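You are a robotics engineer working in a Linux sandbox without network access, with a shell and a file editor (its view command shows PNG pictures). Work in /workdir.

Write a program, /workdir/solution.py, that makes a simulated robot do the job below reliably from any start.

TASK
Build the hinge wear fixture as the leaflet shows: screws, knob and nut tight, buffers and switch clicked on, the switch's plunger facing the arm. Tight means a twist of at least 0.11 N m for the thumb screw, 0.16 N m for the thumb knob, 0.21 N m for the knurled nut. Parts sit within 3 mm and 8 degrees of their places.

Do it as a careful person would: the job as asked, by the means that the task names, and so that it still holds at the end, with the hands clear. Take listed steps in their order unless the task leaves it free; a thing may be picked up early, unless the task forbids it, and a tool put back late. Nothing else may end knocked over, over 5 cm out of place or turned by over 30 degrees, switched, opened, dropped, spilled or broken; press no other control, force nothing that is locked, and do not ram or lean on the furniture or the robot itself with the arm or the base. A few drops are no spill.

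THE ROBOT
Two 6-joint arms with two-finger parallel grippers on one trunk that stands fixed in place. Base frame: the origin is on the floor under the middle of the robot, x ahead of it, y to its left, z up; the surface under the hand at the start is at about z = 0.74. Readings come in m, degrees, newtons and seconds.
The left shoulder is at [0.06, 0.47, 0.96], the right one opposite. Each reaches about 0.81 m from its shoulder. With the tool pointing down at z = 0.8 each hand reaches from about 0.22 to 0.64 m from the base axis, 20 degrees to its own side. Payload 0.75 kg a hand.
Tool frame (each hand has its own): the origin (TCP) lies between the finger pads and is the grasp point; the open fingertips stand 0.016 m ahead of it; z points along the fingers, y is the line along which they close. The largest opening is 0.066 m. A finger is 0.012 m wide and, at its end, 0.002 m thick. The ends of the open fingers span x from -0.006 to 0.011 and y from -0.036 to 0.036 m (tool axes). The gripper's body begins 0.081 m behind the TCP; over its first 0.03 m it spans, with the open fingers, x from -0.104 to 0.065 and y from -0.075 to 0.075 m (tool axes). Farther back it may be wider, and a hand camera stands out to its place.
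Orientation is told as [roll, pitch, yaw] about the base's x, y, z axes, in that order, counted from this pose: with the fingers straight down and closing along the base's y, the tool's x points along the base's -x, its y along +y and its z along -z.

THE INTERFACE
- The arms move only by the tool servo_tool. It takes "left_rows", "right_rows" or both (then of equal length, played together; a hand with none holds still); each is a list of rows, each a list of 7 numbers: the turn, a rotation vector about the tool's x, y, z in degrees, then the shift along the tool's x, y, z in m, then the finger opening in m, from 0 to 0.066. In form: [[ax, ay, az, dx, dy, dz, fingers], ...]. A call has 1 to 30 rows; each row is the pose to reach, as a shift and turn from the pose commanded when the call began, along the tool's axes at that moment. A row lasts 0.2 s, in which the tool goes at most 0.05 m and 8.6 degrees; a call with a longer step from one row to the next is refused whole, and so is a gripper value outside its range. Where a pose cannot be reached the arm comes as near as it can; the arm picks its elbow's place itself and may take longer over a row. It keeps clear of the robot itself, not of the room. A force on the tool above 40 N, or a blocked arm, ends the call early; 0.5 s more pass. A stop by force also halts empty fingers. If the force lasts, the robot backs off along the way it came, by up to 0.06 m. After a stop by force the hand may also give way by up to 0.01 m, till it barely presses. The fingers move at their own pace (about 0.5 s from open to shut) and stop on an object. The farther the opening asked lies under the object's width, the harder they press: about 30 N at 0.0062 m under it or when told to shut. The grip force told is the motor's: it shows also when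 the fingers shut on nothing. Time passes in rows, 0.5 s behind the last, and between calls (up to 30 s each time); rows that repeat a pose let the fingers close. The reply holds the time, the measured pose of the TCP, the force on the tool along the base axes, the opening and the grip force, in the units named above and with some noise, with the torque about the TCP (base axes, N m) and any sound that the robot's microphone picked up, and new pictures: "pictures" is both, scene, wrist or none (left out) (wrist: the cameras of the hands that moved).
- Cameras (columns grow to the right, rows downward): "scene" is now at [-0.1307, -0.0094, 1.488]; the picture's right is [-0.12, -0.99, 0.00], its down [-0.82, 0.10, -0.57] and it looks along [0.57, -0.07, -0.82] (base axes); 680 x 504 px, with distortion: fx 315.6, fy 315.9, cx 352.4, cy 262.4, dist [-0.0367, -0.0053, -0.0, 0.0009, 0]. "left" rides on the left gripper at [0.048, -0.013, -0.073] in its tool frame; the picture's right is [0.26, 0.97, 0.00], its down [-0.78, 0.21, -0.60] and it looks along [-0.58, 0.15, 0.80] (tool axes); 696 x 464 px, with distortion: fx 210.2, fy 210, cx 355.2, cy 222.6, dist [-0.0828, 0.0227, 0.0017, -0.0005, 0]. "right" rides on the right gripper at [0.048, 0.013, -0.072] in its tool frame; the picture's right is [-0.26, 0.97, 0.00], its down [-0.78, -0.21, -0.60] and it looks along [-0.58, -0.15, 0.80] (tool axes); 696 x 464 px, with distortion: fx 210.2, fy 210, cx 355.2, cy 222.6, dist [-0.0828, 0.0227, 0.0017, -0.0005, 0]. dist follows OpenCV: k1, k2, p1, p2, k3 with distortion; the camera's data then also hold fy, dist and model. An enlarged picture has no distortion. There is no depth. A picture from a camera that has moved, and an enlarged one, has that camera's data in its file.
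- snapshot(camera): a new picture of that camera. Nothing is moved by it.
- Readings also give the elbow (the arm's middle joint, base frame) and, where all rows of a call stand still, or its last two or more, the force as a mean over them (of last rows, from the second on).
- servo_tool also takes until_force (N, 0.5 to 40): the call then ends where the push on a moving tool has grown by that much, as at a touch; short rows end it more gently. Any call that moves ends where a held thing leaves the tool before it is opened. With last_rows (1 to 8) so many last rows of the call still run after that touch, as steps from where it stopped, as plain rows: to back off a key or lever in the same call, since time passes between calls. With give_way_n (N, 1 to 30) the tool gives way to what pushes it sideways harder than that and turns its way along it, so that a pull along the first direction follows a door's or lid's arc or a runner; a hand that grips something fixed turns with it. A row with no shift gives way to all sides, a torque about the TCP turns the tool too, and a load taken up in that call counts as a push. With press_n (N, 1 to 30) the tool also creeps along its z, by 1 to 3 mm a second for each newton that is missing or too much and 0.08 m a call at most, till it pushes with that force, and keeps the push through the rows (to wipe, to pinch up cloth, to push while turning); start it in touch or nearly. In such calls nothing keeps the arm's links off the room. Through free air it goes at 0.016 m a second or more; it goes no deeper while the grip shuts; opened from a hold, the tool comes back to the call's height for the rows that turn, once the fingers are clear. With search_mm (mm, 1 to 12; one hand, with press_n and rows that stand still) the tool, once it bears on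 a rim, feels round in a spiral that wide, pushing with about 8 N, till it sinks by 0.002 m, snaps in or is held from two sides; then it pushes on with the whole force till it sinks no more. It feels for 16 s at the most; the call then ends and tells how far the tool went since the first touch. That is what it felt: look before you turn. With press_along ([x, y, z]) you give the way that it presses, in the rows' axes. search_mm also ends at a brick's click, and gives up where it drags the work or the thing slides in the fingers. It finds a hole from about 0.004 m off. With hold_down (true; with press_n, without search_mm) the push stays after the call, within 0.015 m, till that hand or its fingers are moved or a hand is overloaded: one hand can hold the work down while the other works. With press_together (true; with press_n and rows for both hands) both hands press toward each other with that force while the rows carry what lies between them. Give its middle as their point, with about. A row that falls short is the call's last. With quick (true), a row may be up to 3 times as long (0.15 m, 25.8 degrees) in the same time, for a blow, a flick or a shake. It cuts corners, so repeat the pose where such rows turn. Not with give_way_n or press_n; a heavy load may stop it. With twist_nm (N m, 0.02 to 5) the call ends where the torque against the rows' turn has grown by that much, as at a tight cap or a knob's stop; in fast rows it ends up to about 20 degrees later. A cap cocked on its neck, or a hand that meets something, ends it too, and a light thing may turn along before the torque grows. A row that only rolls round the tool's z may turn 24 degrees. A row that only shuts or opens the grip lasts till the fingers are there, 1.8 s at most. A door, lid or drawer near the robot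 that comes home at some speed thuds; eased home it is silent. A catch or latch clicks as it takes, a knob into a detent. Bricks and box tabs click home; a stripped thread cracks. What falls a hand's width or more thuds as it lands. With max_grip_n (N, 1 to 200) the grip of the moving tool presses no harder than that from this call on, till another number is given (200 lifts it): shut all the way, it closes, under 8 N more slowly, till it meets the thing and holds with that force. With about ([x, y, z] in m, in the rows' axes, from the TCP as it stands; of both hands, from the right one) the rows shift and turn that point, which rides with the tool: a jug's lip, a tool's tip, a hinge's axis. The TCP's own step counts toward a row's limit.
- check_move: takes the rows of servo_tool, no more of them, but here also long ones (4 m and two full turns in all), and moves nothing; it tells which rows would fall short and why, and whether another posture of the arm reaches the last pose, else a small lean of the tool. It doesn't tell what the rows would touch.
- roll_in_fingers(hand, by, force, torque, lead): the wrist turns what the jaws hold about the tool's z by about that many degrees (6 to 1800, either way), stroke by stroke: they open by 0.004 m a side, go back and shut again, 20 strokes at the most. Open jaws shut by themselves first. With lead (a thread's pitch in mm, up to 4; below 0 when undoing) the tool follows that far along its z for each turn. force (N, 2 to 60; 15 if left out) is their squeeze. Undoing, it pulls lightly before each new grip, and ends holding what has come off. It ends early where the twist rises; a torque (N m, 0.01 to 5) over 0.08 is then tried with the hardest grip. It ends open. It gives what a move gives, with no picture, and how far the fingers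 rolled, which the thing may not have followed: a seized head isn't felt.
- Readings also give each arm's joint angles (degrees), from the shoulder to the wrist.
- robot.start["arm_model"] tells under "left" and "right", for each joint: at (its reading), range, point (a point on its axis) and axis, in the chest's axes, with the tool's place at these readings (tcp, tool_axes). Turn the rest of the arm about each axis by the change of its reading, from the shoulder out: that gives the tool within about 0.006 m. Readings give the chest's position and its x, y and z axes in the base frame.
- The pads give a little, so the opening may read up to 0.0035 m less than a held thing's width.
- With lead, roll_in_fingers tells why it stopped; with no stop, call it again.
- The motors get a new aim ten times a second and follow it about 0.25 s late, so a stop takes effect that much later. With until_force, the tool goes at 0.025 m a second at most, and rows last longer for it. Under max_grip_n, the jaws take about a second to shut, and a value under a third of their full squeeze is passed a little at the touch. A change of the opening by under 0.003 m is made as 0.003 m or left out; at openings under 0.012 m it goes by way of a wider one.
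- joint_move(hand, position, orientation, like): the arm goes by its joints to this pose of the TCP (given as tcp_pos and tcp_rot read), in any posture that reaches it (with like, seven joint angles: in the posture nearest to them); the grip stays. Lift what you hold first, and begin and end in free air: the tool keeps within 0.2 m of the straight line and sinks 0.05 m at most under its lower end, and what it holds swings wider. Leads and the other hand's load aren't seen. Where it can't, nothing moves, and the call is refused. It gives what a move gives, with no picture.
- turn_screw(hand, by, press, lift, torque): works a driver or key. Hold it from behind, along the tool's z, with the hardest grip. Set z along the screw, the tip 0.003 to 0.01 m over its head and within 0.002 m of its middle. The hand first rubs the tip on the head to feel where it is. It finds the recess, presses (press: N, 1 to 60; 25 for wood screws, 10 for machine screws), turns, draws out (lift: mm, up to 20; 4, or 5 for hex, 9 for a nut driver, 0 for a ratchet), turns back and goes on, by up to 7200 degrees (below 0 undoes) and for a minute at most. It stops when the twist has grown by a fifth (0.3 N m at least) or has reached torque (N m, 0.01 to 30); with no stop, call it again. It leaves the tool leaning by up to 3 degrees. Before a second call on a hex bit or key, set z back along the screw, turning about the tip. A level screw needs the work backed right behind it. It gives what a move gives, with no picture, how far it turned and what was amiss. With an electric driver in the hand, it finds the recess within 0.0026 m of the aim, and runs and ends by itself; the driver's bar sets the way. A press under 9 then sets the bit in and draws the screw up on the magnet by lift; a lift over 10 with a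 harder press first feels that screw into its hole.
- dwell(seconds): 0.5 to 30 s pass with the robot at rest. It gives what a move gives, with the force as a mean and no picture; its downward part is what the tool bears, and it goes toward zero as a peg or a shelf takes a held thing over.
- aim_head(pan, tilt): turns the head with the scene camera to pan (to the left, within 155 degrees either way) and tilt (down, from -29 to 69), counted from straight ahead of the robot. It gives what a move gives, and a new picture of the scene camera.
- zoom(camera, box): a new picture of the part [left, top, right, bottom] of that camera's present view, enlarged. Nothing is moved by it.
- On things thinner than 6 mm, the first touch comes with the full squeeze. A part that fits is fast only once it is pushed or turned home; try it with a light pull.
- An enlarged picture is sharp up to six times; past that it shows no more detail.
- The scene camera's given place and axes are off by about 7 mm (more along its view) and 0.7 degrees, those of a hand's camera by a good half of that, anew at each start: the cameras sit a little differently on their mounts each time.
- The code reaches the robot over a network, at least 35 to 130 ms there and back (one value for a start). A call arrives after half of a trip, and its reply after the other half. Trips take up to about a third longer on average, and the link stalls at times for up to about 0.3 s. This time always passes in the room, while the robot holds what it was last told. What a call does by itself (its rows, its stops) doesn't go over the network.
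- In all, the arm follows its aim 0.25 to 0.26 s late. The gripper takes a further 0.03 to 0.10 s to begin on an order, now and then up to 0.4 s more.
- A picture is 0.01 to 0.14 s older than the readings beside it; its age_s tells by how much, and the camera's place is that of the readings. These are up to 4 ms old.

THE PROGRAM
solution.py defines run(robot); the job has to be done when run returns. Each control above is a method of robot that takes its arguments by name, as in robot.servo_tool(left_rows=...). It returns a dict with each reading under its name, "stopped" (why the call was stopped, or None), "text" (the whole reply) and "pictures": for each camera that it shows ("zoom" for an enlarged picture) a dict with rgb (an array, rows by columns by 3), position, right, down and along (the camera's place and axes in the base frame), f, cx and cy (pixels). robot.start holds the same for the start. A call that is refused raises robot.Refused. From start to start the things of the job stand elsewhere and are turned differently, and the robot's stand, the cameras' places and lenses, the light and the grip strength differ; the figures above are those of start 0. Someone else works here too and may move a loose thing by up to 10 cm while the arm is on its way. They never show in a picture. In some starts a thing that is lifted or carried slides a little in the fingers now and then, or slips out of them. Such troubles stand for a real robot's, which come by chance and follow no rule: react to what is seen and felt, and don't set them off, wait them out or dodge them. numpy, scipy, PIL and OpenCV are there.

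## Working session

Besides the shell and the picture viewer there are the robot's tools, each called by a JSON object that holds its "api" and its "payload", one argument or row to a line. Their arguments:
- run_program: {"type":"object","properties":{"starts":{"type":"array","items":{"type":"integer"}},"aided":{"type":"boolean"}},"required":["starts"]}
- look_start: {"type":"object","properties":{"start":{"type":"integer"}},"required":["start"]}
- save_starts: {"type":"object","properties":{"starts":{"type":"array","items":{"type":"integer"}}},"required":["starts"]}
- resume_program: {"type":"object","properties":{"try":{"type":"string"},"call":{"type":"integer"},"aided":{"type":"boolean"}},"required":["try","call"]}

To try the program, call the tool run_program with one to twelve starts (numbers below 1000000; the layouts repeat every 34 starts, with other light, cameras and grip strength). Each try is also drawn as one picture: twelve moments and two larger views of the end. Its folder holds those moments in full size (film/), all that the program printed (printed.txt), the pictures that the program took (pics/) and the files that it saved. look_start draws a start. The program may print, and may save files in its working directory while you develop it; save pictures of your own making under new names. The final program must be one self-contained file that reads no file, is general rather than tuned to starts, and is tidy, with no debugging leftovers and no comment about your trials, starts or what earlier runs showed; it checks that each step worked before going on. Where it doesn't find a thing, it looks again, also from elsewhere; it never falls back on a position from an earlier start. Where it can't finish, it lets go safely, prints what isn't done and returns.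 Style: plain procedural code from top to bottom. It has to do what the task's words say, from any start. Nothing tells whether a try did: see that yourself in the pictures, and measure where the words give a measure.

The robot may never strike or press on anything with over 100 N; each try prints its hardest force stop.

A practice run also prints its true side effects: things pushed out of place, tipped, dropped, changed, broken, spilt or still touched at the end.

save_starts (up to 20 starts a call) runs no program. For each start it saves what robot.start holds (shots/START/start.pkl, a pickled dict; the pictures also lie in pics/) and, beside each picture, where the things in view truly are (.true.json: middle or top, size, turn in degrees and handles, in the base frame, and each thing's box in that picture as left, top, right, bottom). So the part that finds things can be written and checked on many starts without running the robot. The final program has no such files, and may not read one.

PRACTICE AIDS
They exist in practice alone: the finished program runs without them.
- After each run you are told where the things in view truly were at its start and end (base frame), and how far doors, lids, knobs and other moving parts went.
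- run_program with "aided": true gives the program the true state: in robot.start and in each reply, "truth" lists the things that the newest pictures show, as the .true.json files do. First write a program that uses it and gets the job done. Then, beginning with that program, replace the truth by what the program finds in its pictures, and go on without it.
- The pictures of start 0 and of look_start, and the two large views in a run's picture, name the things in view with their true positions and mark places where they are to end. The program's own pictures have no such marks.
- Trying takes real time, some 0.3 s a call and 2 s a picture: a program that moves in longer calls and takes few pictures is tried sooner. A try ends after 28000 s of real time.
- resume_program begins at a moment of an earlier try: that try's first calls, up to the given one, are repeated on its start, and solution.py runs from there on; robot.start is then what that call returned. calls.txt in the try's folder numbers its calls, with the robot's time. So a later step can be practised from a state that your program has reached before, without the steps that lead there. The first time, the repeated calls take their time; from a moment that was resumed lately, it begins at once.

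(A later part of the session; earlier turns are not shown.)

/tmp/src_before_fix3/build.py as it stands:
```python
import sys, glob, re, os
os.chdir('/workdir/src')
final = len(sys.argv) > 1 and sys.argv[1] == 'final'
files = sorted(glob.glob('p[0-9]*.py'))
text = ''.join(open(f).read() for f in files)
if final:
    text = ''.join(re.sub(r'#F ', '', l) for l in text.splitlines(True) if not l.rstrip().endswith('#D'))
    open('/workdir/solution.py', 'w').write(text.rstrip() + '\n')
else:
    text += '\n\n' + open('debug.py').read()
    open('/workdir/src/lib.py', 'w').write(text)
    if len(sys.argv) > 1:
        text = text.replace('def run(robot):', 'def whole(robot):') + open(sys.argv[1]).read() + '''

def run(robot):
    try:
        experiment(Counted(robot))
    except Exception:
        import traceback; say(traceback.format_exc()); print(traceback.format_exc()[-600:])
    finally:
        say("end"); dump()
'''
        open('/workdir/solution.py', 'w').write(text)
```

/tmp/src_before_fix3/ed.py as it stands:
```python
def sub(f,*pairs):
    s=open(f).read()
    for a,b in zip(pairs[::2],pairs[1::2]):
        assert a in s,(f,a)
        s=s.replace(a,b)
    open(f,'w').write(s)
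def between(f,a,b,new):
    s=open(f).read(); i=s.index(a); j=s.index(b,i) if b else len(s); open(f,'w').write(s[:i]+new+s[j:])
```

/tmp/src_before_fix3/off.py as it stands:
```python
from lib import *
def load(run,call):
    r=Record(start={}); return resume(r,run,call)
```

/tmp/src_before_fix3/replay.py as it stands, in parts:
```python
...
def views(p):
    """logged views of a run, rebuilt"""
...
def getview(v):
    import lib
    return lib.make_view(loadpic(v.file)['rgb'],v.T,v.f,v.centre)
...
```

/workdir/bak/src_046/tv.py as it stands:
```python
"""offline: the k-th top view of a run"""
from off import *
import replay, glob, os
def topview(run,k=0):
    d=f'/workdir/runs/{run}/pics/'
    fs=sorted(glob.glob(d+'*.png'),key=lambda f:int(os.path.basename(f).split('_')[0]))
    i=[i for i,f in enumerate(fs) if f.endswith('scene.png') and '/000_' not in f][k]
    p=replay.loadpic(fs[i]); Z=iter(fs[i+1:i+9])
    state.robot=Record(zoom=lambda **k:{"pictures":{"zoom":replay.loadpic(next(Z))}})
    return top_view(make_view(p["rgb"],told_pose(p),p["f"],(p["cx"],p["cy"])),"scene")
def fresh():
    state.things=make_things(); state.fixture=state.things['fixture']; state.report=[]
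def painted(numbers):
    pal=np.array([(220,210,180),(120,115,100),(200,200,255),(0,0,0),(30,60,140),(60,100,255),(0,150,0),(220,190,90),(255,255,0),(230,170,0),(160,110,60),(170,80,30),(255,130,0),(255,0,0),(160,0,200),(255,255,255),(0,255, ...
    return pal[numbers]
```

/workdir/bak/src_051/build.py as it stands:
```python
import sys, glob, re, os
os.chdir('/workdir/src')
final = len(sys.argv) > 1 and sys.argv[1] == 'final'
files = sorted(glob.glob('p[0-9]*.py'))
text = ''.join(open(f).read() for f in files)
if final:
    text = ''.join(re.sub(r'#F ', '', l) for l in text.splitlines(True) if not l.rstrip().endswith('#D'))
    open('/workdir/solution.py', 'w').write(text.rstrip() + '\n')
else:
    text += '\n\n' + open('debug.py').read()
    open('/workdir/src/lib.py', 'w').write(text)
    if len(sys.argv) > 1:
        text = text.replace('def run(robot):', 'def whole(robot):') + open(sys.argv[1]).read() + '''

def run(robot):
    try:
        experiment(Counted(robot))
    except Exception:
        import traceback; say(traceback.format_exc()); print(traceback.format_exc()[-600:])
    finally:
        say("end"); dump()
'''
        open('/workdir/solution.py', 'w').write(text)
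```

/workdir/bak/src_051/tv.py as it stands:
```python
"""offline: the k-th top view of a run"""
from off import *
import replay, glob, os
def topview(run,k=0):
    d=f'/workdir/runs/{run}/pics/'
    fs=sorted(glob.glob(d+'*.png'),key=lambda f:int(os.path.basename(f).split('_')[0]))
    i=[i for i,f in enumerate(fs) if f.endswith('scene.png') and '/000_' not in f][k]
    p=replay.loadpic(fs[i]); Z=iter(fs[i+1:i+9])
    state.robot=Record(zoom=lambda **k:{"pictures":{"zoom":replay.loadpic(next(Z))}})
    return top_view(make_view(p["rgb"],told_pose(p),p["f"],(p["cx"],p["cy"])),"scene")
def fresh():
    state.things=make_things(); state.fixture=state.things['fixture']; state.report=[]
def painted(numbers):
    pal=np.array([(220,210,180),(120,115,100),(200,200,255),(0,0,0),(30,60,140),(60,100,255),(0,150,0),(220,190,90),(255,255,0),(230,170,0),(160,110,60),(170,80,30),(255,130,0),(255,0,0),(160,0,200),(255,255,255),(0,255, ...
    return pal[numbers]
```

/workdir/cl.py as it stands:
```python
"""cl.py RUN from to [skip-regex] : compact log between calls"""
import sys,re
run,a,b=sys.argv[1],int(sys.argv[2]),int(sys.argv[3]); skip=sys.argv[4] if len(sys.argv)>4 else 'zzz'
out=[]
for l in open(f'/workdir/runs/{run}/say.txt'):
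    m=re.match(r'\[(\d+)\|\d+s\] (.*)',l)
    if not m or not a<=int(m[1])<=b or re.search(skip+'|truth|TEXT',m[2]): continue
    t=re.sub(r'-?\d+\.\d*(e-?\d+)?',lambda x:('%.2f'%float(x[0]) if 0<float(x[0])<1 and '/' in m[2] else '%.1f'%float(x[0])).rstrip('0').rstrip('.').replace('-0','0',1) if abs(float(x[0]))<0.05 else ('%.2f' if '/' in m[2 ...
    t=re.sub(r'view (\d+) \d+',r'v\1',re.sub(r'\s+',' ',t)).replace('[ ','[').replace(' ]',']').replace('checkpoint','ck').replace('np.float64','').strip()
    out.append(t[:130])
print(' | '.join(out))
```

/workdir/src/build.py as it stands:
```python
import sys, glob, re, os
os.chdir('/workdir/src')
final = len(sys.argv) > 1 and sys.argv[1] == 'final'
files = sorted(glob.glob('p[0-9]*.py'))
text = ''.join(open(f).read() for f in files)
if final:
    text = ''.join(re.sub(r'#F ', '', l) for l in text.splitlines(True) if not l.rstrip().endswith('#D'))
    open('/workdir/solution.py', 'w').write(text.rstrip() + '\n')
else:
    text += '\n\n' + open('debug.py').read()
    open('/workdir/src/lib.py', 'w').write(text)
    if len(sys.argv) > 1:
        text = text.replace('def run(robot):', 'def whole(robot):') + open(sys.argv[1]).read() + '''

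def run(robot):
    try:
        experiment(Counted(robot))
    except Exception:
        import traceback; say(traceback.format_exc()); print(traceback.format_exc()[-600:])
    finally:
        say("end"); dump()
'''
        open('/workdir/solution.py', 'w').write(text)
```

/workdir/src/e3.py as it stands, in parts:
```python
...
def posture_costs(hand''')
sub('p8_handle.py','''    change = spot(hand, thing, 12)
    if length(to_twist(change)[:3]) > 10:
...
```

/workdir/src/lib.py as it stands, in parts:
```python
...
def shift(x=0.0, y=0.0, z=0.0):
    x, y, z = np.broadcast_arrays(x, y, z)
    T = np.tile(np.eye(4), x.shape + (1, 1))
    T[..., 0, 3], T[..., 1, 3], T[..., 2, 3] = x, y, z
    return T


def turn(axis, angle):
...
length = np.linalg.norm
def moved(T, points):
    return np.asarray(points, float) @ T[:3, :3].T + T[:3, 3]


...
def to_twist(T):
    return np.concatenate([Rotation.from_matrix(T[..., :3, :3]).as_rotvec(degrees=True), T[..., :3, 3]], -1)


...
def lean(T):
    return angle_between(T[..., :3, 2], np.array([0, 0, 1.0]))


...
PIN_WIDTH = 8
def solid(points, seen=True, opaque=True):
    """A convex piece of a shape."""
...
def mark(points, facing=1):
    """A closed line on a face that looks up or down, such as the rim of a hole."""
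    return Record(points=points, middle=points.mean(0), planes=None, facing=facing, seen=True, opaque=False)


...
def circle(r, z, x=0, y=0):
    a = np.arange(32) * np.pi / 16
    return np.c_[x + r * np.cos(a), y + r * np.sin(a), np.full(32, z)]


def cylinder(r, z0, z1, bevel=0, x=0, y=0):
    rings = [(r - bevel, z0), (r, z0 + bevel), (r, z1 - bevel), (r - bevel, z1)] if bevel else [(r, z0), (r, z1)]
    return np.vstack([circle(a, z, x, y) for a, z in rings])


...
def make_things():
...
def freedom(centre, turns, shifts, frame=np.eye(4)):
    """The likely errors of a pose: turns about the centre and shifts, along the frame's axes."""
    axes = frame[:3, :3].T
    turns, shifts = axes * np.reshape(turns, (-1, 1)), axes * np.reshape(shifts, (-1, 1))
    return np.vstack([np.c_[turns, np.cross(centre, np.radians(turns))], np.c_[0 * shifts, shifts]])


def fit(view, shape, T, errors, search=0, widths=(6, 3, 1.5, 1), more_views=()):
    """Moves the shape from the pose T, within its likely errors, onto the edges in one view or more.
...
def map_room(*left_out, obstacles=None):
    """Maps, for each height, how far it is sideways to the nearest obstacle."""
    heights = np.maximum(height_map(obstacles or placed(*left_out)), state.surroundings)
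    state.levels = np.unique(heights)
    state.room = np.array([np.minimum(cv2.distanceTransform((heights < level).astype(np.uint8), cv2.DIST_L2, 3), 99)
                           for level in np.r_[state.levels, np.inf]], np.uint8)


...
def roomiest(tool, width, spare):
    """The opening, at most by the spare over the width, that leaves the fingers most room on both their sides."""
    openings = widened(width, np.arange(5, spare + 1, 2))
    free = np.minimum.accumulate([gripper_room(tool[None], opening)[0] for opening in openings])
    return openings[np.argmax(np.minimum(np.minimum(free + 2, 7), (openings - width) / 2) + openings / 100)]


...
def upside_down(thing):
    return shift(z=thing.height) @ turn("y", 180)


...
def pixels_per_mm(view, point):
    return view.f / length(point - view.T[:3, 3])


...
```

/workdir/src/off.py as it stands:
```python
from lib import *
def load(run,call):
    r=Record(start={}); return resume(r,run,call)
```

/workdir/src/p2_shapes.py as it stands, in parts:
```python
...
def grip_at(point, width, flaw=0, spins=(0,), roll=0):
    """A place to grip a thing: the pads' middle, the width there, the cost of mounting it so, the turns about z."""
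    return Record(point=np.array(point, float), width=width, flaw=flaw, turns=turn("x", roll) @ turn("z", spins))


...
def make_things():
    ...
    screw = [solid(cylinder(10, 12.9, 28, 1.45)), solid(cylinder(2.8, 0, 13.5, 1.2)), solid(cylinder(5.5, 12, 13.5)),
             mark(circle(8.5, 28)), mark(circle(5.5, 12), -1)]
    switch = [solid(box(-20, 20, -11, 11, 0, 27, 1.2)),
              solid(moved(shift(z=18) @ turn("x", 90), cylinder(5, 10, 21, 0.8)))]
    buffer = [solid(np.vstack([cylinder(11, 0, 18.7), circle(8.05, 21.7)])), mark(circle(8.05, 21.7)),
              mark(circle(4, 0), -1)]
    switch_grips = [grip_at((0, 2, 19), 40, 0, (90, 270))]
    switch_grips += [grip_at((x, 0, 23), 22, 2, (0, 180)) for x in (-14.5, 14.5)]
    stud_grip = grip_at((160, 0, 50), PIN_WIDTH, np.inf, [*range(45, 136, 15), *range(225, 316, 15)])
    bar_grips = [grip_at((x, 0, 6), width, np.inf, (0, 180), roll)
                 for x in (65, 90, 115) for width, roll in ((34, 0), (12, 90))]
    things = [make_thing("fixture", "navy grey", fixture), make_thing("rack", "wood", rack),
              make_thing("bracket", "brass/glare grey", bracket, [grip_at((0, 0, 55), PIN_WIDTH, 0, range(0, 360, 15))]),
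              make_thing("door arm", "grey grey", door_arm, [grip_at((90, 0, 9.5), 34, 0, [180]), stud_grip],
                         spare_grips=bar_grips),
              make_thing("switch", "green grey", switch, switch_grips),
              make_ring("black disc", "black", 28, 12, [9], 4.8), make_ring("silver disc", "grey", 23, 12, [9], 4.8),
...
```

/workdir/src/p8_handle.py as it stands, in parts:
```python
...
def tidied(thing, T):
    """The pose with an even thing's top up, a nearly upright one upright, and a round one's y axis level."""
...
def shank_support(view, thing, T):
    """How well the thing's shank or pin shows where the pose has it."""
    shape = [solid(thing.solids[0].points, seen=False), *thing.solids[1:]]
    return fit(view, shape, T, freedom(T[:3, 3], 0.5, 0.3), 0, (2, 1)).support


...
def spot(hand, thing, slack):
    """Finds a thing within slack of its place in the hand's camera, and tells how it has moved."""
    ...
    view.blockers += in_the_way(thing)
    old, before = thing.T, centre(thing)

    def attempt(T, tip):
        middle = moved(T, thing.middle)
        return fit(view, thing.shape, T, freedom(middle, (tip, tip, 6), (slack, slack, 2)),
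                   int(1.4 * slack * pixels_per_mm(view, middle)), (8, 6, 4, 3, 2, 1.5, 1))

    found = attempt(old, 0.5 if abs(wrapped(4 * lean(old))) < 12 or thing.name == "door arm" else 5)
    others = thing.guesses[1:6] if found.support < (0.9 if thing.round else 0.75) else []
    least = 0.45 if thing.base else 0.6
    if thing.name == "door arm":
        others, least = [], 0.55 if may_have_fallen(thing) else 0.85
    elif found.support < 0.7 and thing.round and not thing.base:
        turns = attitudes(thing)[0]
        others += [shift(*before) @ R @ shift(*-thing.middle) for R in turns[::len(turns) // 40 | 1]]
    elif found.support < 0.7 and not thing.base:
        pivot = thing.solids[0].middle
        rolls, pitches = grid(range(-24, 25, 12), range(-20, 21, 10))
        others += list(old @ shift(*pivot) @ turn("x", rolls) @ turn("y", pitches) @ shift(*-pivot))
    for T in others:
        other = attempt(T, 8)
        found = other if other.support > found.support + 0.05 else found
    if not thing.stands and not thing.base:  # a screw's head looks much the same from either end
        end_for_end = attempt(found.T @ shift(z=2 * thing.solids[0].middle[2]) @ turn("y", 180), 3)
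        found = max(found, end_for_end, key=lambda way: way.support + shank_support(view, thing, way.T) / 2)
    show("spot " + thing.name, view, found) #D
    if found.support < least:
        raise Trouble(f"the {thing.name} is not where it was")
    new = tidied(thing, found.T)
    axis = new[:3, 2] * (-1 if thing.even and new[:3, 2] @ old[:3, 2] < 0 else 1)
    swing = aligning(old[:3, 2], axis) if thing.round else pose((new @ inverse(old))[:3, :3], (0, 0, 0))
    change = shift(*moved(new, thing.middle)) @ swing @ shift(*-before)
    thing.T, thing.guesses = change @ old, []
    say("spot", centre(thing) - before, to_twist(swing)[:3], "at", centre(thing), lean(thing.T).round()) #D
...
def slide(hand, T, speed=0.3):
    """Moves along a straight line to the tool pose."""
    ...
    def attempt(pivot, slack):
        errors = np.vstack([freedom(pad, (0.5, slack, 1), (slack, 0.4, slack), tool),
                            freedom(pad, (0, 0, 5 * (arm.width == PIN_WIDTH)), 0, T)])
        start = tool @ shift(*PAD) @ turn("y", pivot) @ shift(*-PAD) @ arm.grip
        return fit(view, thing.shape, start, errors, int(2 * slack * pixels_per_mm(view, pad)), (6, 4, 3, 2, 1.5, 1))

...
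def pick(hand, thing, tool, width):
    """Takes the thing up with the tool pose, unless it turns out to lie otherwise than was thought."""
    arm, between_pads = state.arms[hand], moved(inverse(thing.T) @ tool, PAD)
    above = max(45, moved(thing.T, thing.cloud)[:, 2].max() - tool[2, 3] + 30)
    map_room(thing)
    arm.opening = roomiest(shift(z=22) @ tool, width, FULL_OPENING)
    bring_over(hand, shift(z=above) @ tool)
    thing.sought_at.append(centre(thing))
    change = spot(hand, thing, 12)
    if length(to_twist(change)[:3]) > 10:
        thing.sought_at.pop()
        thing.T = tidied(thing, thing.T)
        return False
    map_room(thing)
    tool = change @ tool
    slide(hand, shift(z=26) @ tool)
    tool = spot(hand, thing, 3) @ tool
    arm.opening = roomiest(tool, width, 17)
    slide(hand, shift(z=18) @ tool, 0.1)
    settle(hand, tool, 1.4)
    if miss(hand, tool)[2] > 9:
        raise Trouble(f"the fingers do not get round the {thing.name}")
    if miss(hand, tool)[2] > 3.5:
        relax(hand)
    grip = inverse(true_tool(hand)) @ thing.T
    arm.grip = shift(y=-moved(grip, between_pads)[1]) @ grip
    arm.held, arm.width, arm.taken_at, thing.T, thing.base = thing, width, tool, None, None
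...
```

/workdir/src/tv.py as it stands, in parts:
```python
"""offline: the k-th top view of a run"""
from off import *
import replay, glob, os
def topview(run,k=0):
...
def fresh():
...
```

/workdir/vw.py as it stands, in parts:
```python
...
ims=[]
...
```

```bash
cd /workdir; python cl.py 046_start59 1180 1260 'settle|down '; echo; python cl.py 046_start55 885 905; python - <<'E'
import glob,json,collections
c=collections.defaultdict(collections.Counter)
for f in glob.glob('/workdir/shots/*/pics/*scene.true.json'):
    d=json.load(open(f))
    d=d if isinstance(d,list) else d.get('things',d)
    for t in d: c[t['name']][round(t.get('tilt',0)/10)*10]+=1
for k,v in c.items(): print(k,dict(v))
E
grep -h "table; missing" runs/04[46]_*/say.txt runs/051_*/say.txt | grep -o "odd \[.*" | sort | uniq -c | sort -rn | head -30
```

```text
press 4 [-0.1 0.2 0.1] [0.9, -0.8, 9.4] False | press 8 [-0.6 0.6 0.2] [3.3, -2.4, 12.9] False | press 12 [-1.0 0.5 0] [-7.2, 5.5, 15.4] False | press 16 [-0.3 0.1 -1.4] [7.8, -5.9, 18.8] True | v179 seat fixture 0.99/272 | fixture [-0.2 0.2 0.1] [0 0 -0.1] | v180 check switch 0.97/116 | check switch [-0.1 0.5 0.2 -0.4 -0.2 -1.5] | ck mounted switch 1191 | route first buffer right final tilt 20.0 20.0 grip [0 0 11.0] costs [0.2 1.0 0] | v181 spot first buffer 0.77/207 | spot [0.8 1.6 -3.1] [179.7 -10.8 0] at [354.9 -299.8 7.7] 180.0 | route first buffer right [394.6 -150.6 11.0] tilt 40.0 50.0 grip [0 0 11.0] costs [1.0 1.7 12.1] | v182 spot first buffer 0.74/148 | spot [-0.6 0.1 0.1] [0 0 0] at [354.3 -299.7 7.8] 180.0 | v183 spot first buffer 0.74/176 | spot [0 0.1 0.1] [0 0 0] at [354.3 -299.7 7.9] 180.0 | slipped? 0.7 0.7 | v184 hold first buffer 0.69/191 | hold gap 20.8 turn [0.2 -0.1 0.4] shift [0 0.2 0.1] | slipped? 0.7 0.7 | v185 hold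 first buffer 0.69/191 | hold gap 20.8 turn [0 -0.1 0] shift [-0.1 0 0.1] | route first buffer right final tilt 40.0 50.0 grip [0 0 11.0] costs [1.1 2.5 0] | v186 spot first buffer 1.00/115 | spot [-0.4 1.8 -0.1] [-154.0 -88.4 0.7] at [399.3 -158.8 10.9] 87.0 | route first buffer right final tilt 47.0 40.0 grip [0 0 11.0] costs [1.5 2.0 0] | v187 spot first buffer 0.91/235 | spot [-0.6 -0.1 -1.1] [-0.2 -0.1 0.1] at [398.7 -158.9 9.8] 88.0 | v188 spot first buffer 0.91/232 | spot [-0.1 0.1 0.6] [0.1 0 0] at [398.5 -158.8 10.3] 88.0 | v189 hold first buffer 0.86/234 | hold gap 20.8 turn [0.3 -0.5 1.0] shift [-0.4 0.1 -0.2] | ck fetched first buffer 1232 | lookout 60 14 from vertical 32.0 cost 6.7 | slipped? 0.8 0.8 | v190 hold first buffer 0.84/234 | hold gap 20.8 turn [0 0.2 0.1] shift [0.1 0 0] | v191 seat fixture 0.91/339 | fixture [0.4 0.4 1.0] [0.2 -0.1 0.1] | v192 seat fixture 0.78/391 | base [0.4 0.8 -0.6] strain 1.4 | ck on first buffer 1249 | v193 seat fixture 0.93/227 | fixture [-0.6 -1.1 0.4] [-0.2 0 0] | v194 check first buffer 0.85/194 | check first buffer [0.1 -0.2 0 0.6 -0.1 1.7] | ck put first buffer 1254 | v195 spot first buffer 0.80/200 | spot [0 -0.1 1.5] [-0.1 -0.1 0] at [486.9 14.9 67.8] 0

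down 9 [0.5 0.3 10.5] [0.1, 0.4, 0.4] | down 1 [-0.9 -1.2 1.3] [2.8, 2.5, 6.3] | down -4 [1.0 0.4 1.6] [-11.0, -12.8, 5.6] | ck on door arm 888 | v121 seat fixture 0.99/288 | fixture [-0.1 0.1 -0.1] [0.1 0 0] | v122 check door arm 0.97/412 | check door arm [-0.1 0 -0.2 0 0.9 1.5] | ck put door arm 893 | ck mounted door arm 893 | route bush left [520.0 410.7 12.0] tilt 50.0 40.0 grip [0 0 10.0] costs [1.6 1.0 11.5] | v123 spot bush 0.91/347 | spot [-9.5 -5.3 0.7] [180.0 -3.9 0] at [566.8 335.0 9.7] 0 | route bush left final tilt 10.0 10.0 grip [0 0 17.0] costs [0.1 0.5 0] | v124 spot bush 1.00/206 | spot [0.3 0.9 -0.1] [0 0 0] at [567.1 335.9 9.6] 0 | v125 spot bush 0.90/293 | spot [-0.2 -0.2 0.3] [0 0 0] at [566.9 335.7 10.0] 0 | settle [0.2 0.2 1.2]
hinge fixture {0: 20}
pin bracket {0: 20}
thrust washer {0: 20}
thrust bearing {0: 20}
door arm {0: 20}
flanged bush {0: 19, 180: 1}
spacer sleeve {0: 19, 90: 1}
top washer {0: 20}
black load disc {0: 20}
silver load disc {0: 20}
gold load disc {0: 20}
thumb screw {90: 39, 180: 1}
thumb knob {0: 18, 30: 2}
knurled nut {0: 20}
count switch {0: 20}
    197 odd []
     13 odd [('gold disc', 90, 18)]
     12 odd [('gold disc', 90, 18), ('bearing', 63, 12)]
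     10 odd [('gold disc', 90, 18), ('bush', 180, 18)]
      5 odd [('gold disc', 90, 18), ('bush', 90, 12)]
      5 odd [('door arm', 86, 19)]
      5 odd [('door arm', 19, 18)]
      4 odd [('second screw', 75, 6)]
      3 odd [('second screw', 42, 9)]
      3 odd [('bush', 180, 18)]
      2 odd [('first screw', 71, 5)]
      2 odd [('first screw', 71, 5), ('second screw', 73, 5)]
      2 odd [('door arm', 111, 55)]
      1 odd [('silver disc', 33, 12)]
      1 odd [('second screw', 62, 2)]
      1 odd [('second screw', 46, 9)]
      1 odd [('second screw', 44, 9)]
      1 odd [('second screw', 43, 9)]
      1 odd [('nut', 90, 14)]
      1 odd [('gold disc', 90, 18), ('bearing', 90, 14), ('bush', 90, 12)]
      1 odd [('gold disc', 90, 18), ('bearing', 64, 12), ('bush', 180, 18)]
      1 odd [('gold disc', 68, 17)]
      1 odd [('first screw', 75, 6)]
      1 odd [('door arm', 21, 22)]
      1 odd [('door arm', 21, 17)]
      1 odd [('door arm', 20, 18)]
      1 odd [('door arm', 112, 62)]
      1 odd [('door arm', 112, 60)]
      1 odd [('door arm', 111, 56)]
```

```bash
cd /workdir; python vw.py 046_start59 3 0.55 181,184,186,187,189,190; grep -n "buffer" src/p2_shapes.py; awk 'length>120 {print FILENAME": "FNR": "length}' solution.py; grep -n "make_thing(\"bracket\"" src/p2_shapes.py
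```

```text
84:    buffer = [solid(np.vstack([cylinder(11, 0, 18.7), circle(8.05, 21.7)])), mark(circle(8.05, 21.7)),
103:                   make_thing(which + " buffer", "orange", buffer, round_grips(22, [11]), True)]
solution.py: 226: 121
92:              make_thing("bracket", "brass/glare grey", bracket, [grip_at((0, 0, 55), PIN_WIDTH, 0, range(0, 360, 15))]),
```

View /tmp/m.png

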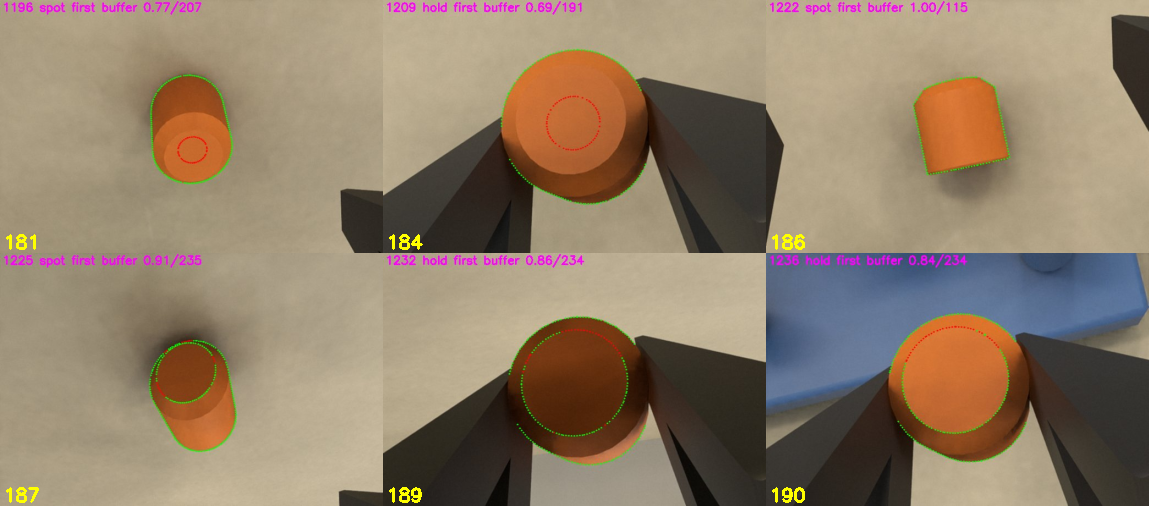

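```bash
cd /workdir/src; python build.py; cat > t.py <<'E'
from off import *
import replay, glob, os, multiprocessing as mp
body=solid(np.vstack([cylinder(11, 0, 18.7), circle(8.05, 21.7)]))
old=[body, mark(circle(8.05, 21.7)), mark(circle(4, 0), -1)]
new=old+[mark(circle(11,18.7)), mark(circle(11,0),-1)]
things=make_things(); th=things['first buffer']
def one(run):
    cv2.setNumThreads(1)
    out=[]
    try: V=replay.views(run)
    except Exception as e: return out
    for v in V:
        if v.name.startswith('spot') and 'buffer' in v.name:
            T=v.found[0]
            if lean(T)>150: T=T@upside_down(th)
            if lean(T)>20 or T[2,3]>20: continue
            T=shift(T[0,3],T[1,3],0)
            view=replay.getview(v); r=[]
            for shape in (old,new):
                for S,tip in ((T,0.5),(T@upside_down(th),8)):
                    m=moved(S,th.middle)
                    f=fit(view,shape,S,freedom(m,(tip,tip,6),(3,3,2)),int(4.2*pixels_per_mm(view,m)),(8,6,4,3,2,1.5,1))
                    r.append(f.support)
            out.append((run,v.call,*r))
    return out
if __name__=='__main__':
    runs=[os.path.basename(d) for p in ('044','046','051') for d in sorted(glob.glob(f'/workdir/runs/{p}_*'))]
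    with mp.Pool(2) as p: R=sum(p.map(one,runs),[])
    A=np.array([r[2:] for r in R]); print(len(A))
    for k,n in enumerate(('old up','old flip','new up','new flip')): print(n,np.percentile(A[:,k],(0,2,10,50,90,100)).round(2))
    print('old diff',np.percentile(A[:,1]-A[:,0],(0,50,90,98,100)).round(2)); print('new diff',np.percentile(A[:,3]-A[:,2],(0,50,90,98,100)).round(2))
    for r in sorted(R,key=lambda r:r[4]-r[5])[:8]: print(r[0],r[1],np.round(r[2:],2))
E
time python t.py
```

```text
150
old up [0.   0.71 0.79 0.87 0.98 1.  ]
old flip [0.   0.66 0.73 0.76 0.78 0.83]
new up [0.   0.8  0.84 0.9  0.97 1.  ]
new flip [0.   0.69 0.73 0.85 0.86 0.86]
old diff [-0.33 -0.11 -0.03  0.03  0.1 ]
new diff [-0.4  -0.05  0.    0.04  0.09]
051_start70 1361 [0.66 0.76 0.77 0.85]
044_start22 1251 [0.73 0.76 0.81 0.85]
046_start59 1196 [0.71 0.77 0.8  0.85]
044_start22 1249 [0.71 0.75 0.8  0.84]
044_start25 1363 [0.76 0.78 0.81 0.85]
051_start74 1283 [0.73 0.76 0.81 0.85]
051_start74 1285 [0.77 0.77 0.82 0.85]
051_start71 1169 [0.79 0.76 0.82 0.85]
real	0m17.360s
user	0m32.658s
sys	0m0.772s
```

```bash
cd /workdir/src; cat > e4.py <<'E'
from ed import *
sub('p2_shapes.py',
'''mark(circle(8.05, 21.7)),
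              mark(circle(4, 0), -1)]''','''mark(circle(8.05, 21.7)),
              mark(circle(11, 18.7)), mark(circle(11, 0), -1), mark(circle(4, 0), -1)]''',
'''    stud_grip = grip_at(''','''    pin_grip = grip_at((0, 0, 55), PIN_WIDTH, 0, range(0, 360, 15))
    stud_grip = grip_at(''',
'''bracket, [grip_at((0, 0, 55), PIN_WIDTH, 0, range(0, 360, 15))]),''','''bracket, [pin_grip]),''')
sub('p8_handle.py',
'''    found = attempt(old, 0.5 if''','''    def credit(way):
        return way.support + (-0.11 * (lean(way.T) > 135) if thing.stands else shank_support(view, thing, way.T) / 2)

    found = attempt(old, 0.5 if''',
'''    if not thing.stands and not thing.base:  # a screw's head looks much the same from either end
        end_for_end = attempt(found.T @ shift(z=2 * thing.solids[0].middle[2]) @ turn("y", 180), 3)
        found = max(found, end_for_end, key=lambda way: way.support + shank_support(view, thing, way.T) / 2)
''','''    if thing.name.endswith(("screw", "buffer")) and not thing.base:  # these look much the same from either end
        heights = thing.solids[0].points[:, 2]
        found = max(found, attempt(found.T @ shift(z=heights.min() + heights.max()) @ turn("y", 180), 3), key=credit)
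''',
'''    change = spot(hand, thing, 12)
    if length(to_twist(change)[:3]) > 10:
        thing.sought_at.pop()
        thing.T = tidied(thing, thing.T)
        return False
    map_room(thing)
    tool = change @ tool
    slide(hand, shift(z=26) @ tool)
    tool = spot(hand, thing, 3) @ tool
    arm.opening = roomiest(tool, width, 17)
''','''    for slack in (12, 3):
        change = spot(hand, thing, slack)
        if length(to_twist(change)[:3]) > 10:
            thing.sought_at.pop()
            thing.T = tidied(thing, thing.T)
            return False
        tool = change @ tool
        if slack > 3:
            slide(hand, shift(z=26) @ tool)
    map_room(thing)
    arm.opening = roomiest(tool, width, 17)
''')
E
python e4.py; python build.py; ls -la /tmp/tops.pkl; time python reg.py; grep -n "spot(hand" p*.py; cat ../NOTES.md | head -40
```

```text
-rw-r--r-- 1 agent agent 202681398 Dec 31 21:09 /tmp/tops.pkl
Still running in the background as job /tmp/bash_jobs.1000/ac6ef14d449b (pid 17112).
```

```bash
J=/tmp/bash_jobs.1000/ac6ef14d449b; cat $J/rc 2>/dev/null; cat $J/stdout; cat $J/stderr; ps aux | grep reg.py | head -5
```

```text
0
-rw-r--r-- 1 agent agent 202681398 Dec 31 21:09 /tmp/tops.pkl
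036_start9 1.79 1.84 1.81 bush off 417 [492. 276.   9.] lean 0
037_start15  -   1.79 1.42 bracket MISSING
038_start3 1.80 1.72 1.34 
038_start8 1.70 1.77 1.44 
040_start43 1.80 1.81 1.93 gold disc new [ 436. -443.    6.]
040_start49 1.82 1.79 1.41 
044_start21 1.72 1.75 1.33 bracket new [386.   1.  43.]; gold disc off 524 [ 484. -520.    6.] lean 0
044_start27 1.78 1.82 1.42 
{'fixture': 1.84, 'rack': 1.67, 'bracket': 0.0, 'door arm': 1.75, 'switch': 1.86, 'black disc': 1.82, 'silver disc': 1.6, 'gold disc': 1.7, 'knob': 1.65, 'nut': 1.68, 'bearing': 1.33, 'sleeve': 1.62, 'first screw': 1.53, 'first buffer': 1.33, 'second screw': 1.33, 'second buffer': 1.17, 'thrust washer': 2.16, 'top washer': 1.92, 'bush': 1.14}
p8_handle.py:92:def spot(hand, thing, slack):
p8_handle.py:228:        change = spot(hand, thing, slack)
p8_handle.py:305:    change = spot(hand, door_arm, 12)
p9_job.py:347:    tool = shift(*spot(hand, thing, 2)[:2, 3]) @ tool
p9_job.py:407:    tool = shift(*spot(hand, thing, 2)[:2, 3]) @ tool
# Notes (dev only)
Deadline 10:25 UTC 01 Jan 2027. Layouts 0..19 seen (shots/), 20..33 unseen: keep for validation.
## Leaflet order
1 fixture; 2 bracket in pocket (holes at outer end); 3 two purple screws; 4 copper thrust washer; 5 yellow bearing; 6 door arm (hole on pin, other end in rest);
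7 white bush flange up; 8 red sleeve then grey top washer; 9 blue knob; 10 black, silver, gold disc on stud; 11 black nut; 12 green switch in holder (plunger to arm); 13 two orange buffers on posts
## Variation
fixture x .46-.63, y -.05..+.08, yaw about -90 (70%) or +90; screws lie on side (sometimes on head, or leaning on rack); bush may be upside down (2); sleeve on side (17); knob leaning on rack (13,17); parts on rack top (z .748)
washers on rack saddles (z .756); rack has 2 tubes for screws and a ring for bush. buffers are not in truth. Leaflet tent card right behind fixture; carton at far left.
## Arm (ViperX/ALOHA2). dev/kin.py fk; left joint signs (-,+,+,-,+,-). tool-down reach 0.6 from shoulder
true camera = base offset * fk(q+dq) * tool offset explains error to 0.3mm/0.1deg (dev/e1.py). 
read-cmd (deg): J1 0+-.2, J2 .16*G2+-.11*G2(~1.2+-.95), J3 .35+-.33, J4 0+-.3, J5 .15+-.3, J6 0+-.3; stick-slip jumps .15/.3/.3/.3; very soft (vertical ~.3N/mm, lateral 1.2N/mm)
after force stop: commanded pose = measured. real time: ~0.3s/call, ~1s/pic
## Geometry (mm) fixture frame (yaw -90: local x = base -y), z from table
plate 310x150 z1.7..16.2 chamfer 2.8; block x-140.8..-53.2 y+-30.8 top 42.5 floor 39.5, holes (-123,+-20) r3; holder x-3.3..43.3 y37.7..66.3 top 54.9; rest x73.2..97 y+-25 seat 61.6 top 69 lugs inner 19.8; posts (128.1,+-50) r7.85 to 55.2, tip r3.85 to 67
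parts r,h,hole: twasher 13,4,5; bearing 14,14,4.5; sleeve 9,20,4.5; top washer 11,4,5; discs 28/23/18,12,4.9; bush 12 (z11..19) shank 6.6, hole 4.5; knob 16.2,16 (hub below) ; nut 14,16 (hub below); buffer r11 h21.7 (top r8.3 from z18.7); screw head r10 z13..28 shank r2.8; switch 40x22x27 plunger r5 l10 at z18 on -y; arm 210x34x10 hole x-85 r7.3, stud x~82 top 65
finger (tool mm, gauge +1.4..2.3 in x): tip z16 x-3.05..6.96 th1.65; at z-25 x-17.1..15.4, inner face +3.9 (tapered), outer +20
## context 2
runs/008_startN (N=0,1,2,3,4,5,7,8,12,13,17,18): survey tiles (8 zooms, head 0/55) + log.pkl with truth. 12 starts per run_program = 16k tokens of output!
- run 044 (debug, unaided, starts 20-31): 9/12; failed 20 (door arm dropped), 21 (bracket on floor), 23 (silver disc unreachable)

real	10m16.165s
user	16m48.722s
sys	0m42.913s
agent    17153  0.0  0.0   4320  2676 ?        S    03:50   0:00 grep reg.py
```

```bash
cd /workdir/src; cat > t.py <<'E'
from tv import *
import pickle
data=pickle.load(open('/tmp/tops.pkl','rb'))
for run,rgb,T,f,c,P in data:
    if run in ('037_start15','040_start49'):
        print(run, None if P['bracket'] is None else P['bracket'][:3,3].round())
        Image.fromarray(rgb[180:720,100:1420]).save(f'/tmp/{run}.png')
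a=[np.array(Image.open(f'/tmp/{r}.png')) for r in ('037_start15','040_start49')]
Image.fromarray(np.vstack(a)).resize((1100,900)).save('/tmp/m.png')
E
python t.py; ls ../bak/src_051 | head -3; cp -r ../bak/src_051 /tmp/old051; cd /tmp/old051; ls lib.py tv.py reg.py && timeout 200 python reg.py 15
```

```text
037_start15 None
040_start49 [454. 170.   0.]
build.py
da.py
debug.py
lib.py
reg.py
tv.py
037_start15  -   1.79 1.42 bracket MISSING
{'fixture': 1.87, 'rack': 1.69, 'bracket': 0.0, 'door arm': 1.85, 'switch': 2.01, 'black disc': 1.91, 'silver disc': 1.62, 'gold disc': 1.79, 'knob': 1.87, 'nut': 1.79, 'bearing': 1.42, 'sleeve': 1.63, 'first screw': 1.65, 'first buffer': 1.41, 'second screw': 1.54, 'second buffer': 1.4, 'thrust washer': 2.24, 'top washer': 2.17, 'bush': 1.65}
```

View /tmp/m.png

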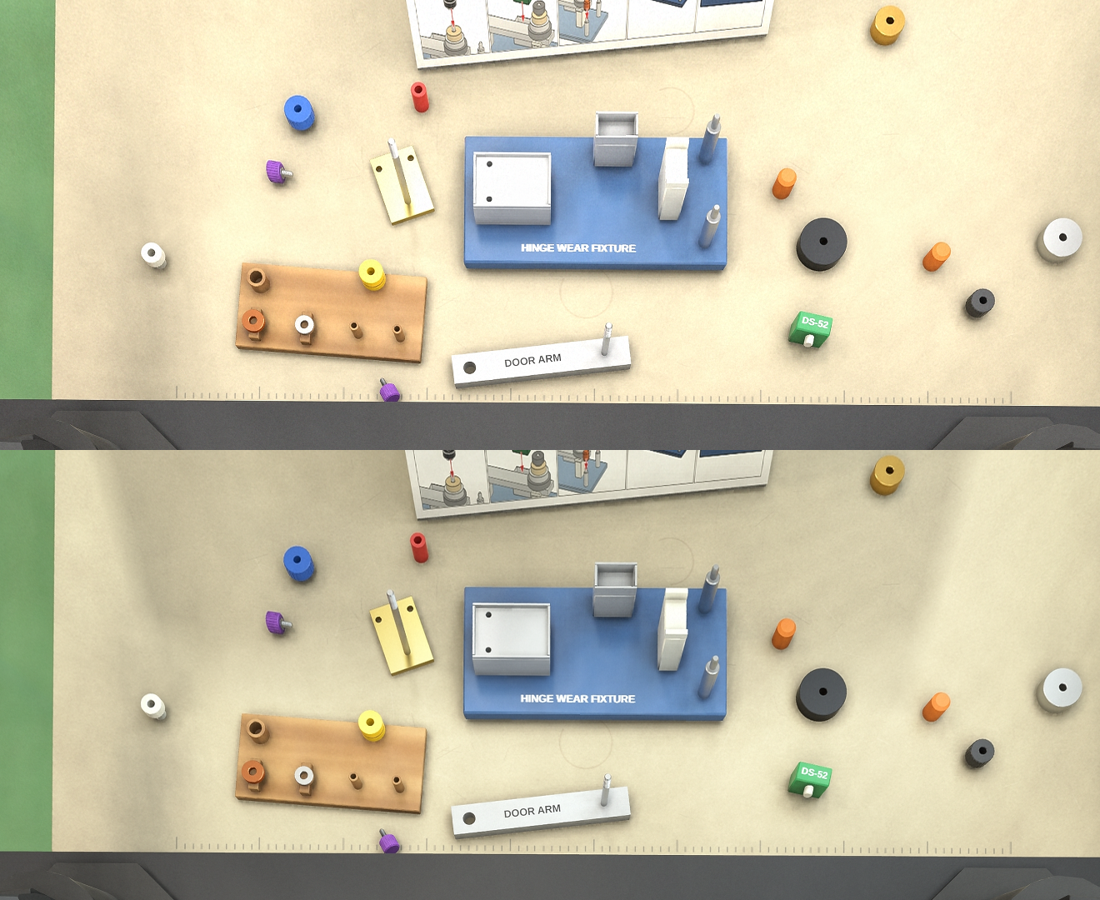

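```bash
cd /workdir/src; timeout 200 python reg.py 15 | tail -1; python build.py final; cd ..; python -m py_compile solution.py && echo compiles; awk 'length>120' solution.py | wc -l; grep -nE "#D|#F|say\(|show\(|checkpoint|pickle|open\(|truth|aided|log\(\"" solution.py; echo "--- comments:"; grep -nE "#" solution.py | grep -v "^[0-9]*:# ---"; python - <<'E'
import ast,builtins
src=open('/workdir/solution.py').read(); t=ast.parse(src)
defs={n.name for n in t.body if isinstance(n,(ast.FunctionDef,ast.ClassDef))}
names=[n.id for n in ast.walk(t) if isinstance(n,ast.Name) and isinstance(n.ctx,ast.Load)]
stores={n.id for n in ast.walk(t) if isinstance(n,ast.Name) and isinstance(n.ctx,ast.Store)}
args={a.arg for n in ast.walk(t) if isinstance(n,ast.arguments) for a in n.args+n.kwonlyargs+[x for x in (n.vararg,n.kwarg) if x]}
inner={n.name for n in ast.walk(t) if isinstance(n,(ast.FunctionDef,ast.ExceptHandler)) and n.name}
imports={(a.asname or a.name).split('.')[0] for n in ast.walk(t) if isinstance(n,(ast.Import,ast.ImportFrom)) for a in n.names}
print('unused defs',defs-set(names)); print('unused stores',stores-set(names)); print('undefined',set(names)-stores-args-inner-defs-imports-set(dir(builtins)))
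attrs_l={n.attr for n in ast.walk(t) if isinstance(n,ast.Attribute) and isinstance(n.ctx,ast.Load) and isinstance(n.value,ast.Name) and n.value.id=='state'}
attrs_s={n.attr for n in ast.walk(t) if isinstance(n,ast.Attribute) and isinstance(n.ctx,ast.Store) and isinstance(n.value,ast.Name) and n.value.id=='state'}
print('state read not set',attrs_l-attrs_s,'set not read',attrs_s-attrs_l)
E
grep -n "#F " src/p*.py; cp -r src bak/src_052
```

```text
{'fixture': 1.87, 'rack': 1.69, 'bracket': 0.0, 'door arm': 1.85, 'switch': 2.01, 'black disc': 1.91, 'silver disc': 1.62, 'gold disc': 1.79, 'knob': 1.87, 'nut': 1.79, 'bearing': 1.42, 'sleeve': 1.63, 'first screw': 1.65, 'first buffer': 1.42, 'second screw': 1.54, 'second buffer': 1.38, 'thrust washer': 2.24, 'top washer': 2.17, 'bush': 1.65}
compiles
0
--- comments:
200:               solid(box(-85, 46, -60.5, -52, 16, 16.2), seen=False, opaque=False)]  # the lettering
402:JOINT_GIVE = np.array([0.7, 0.19, 0.175, 1.5, 0.2, 6.6])  # degrees for each N m
636:# The likely errors of an arm: its base, its joint readings, their growth with load, its camera's mount.
919:    if tumbled(thing):  # with room to tip it over
972:        # What hangs by a pin swings round if it is tilted on the way.
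1030:# Colours against that of the table, as logarithms: brightness, red over green, blue over both.
1039:LIKELY, SURE = 0.9, 1.3  # scores of a match
1043:# The rolls and pitches at which a part that is not round may lie when it is not upright.
1267:        # A screw that has fallen on the bracket is in the other one's way, so it goes in first.
1406:    if thing.name.endswith(("screw", "buffer")) and not thing.base:  # these look much the same from either end
1961:        if thing.name == "bracket":  # its plate's outline also fits the empty pocket
2043:                break  # the fingers are rolling off sideways
unused defs {'run'}
unused stores {'_'}
undefined set()
state read not set set() set not read set()
src/p3_fit.py:41:    #F for piece in shape:
```

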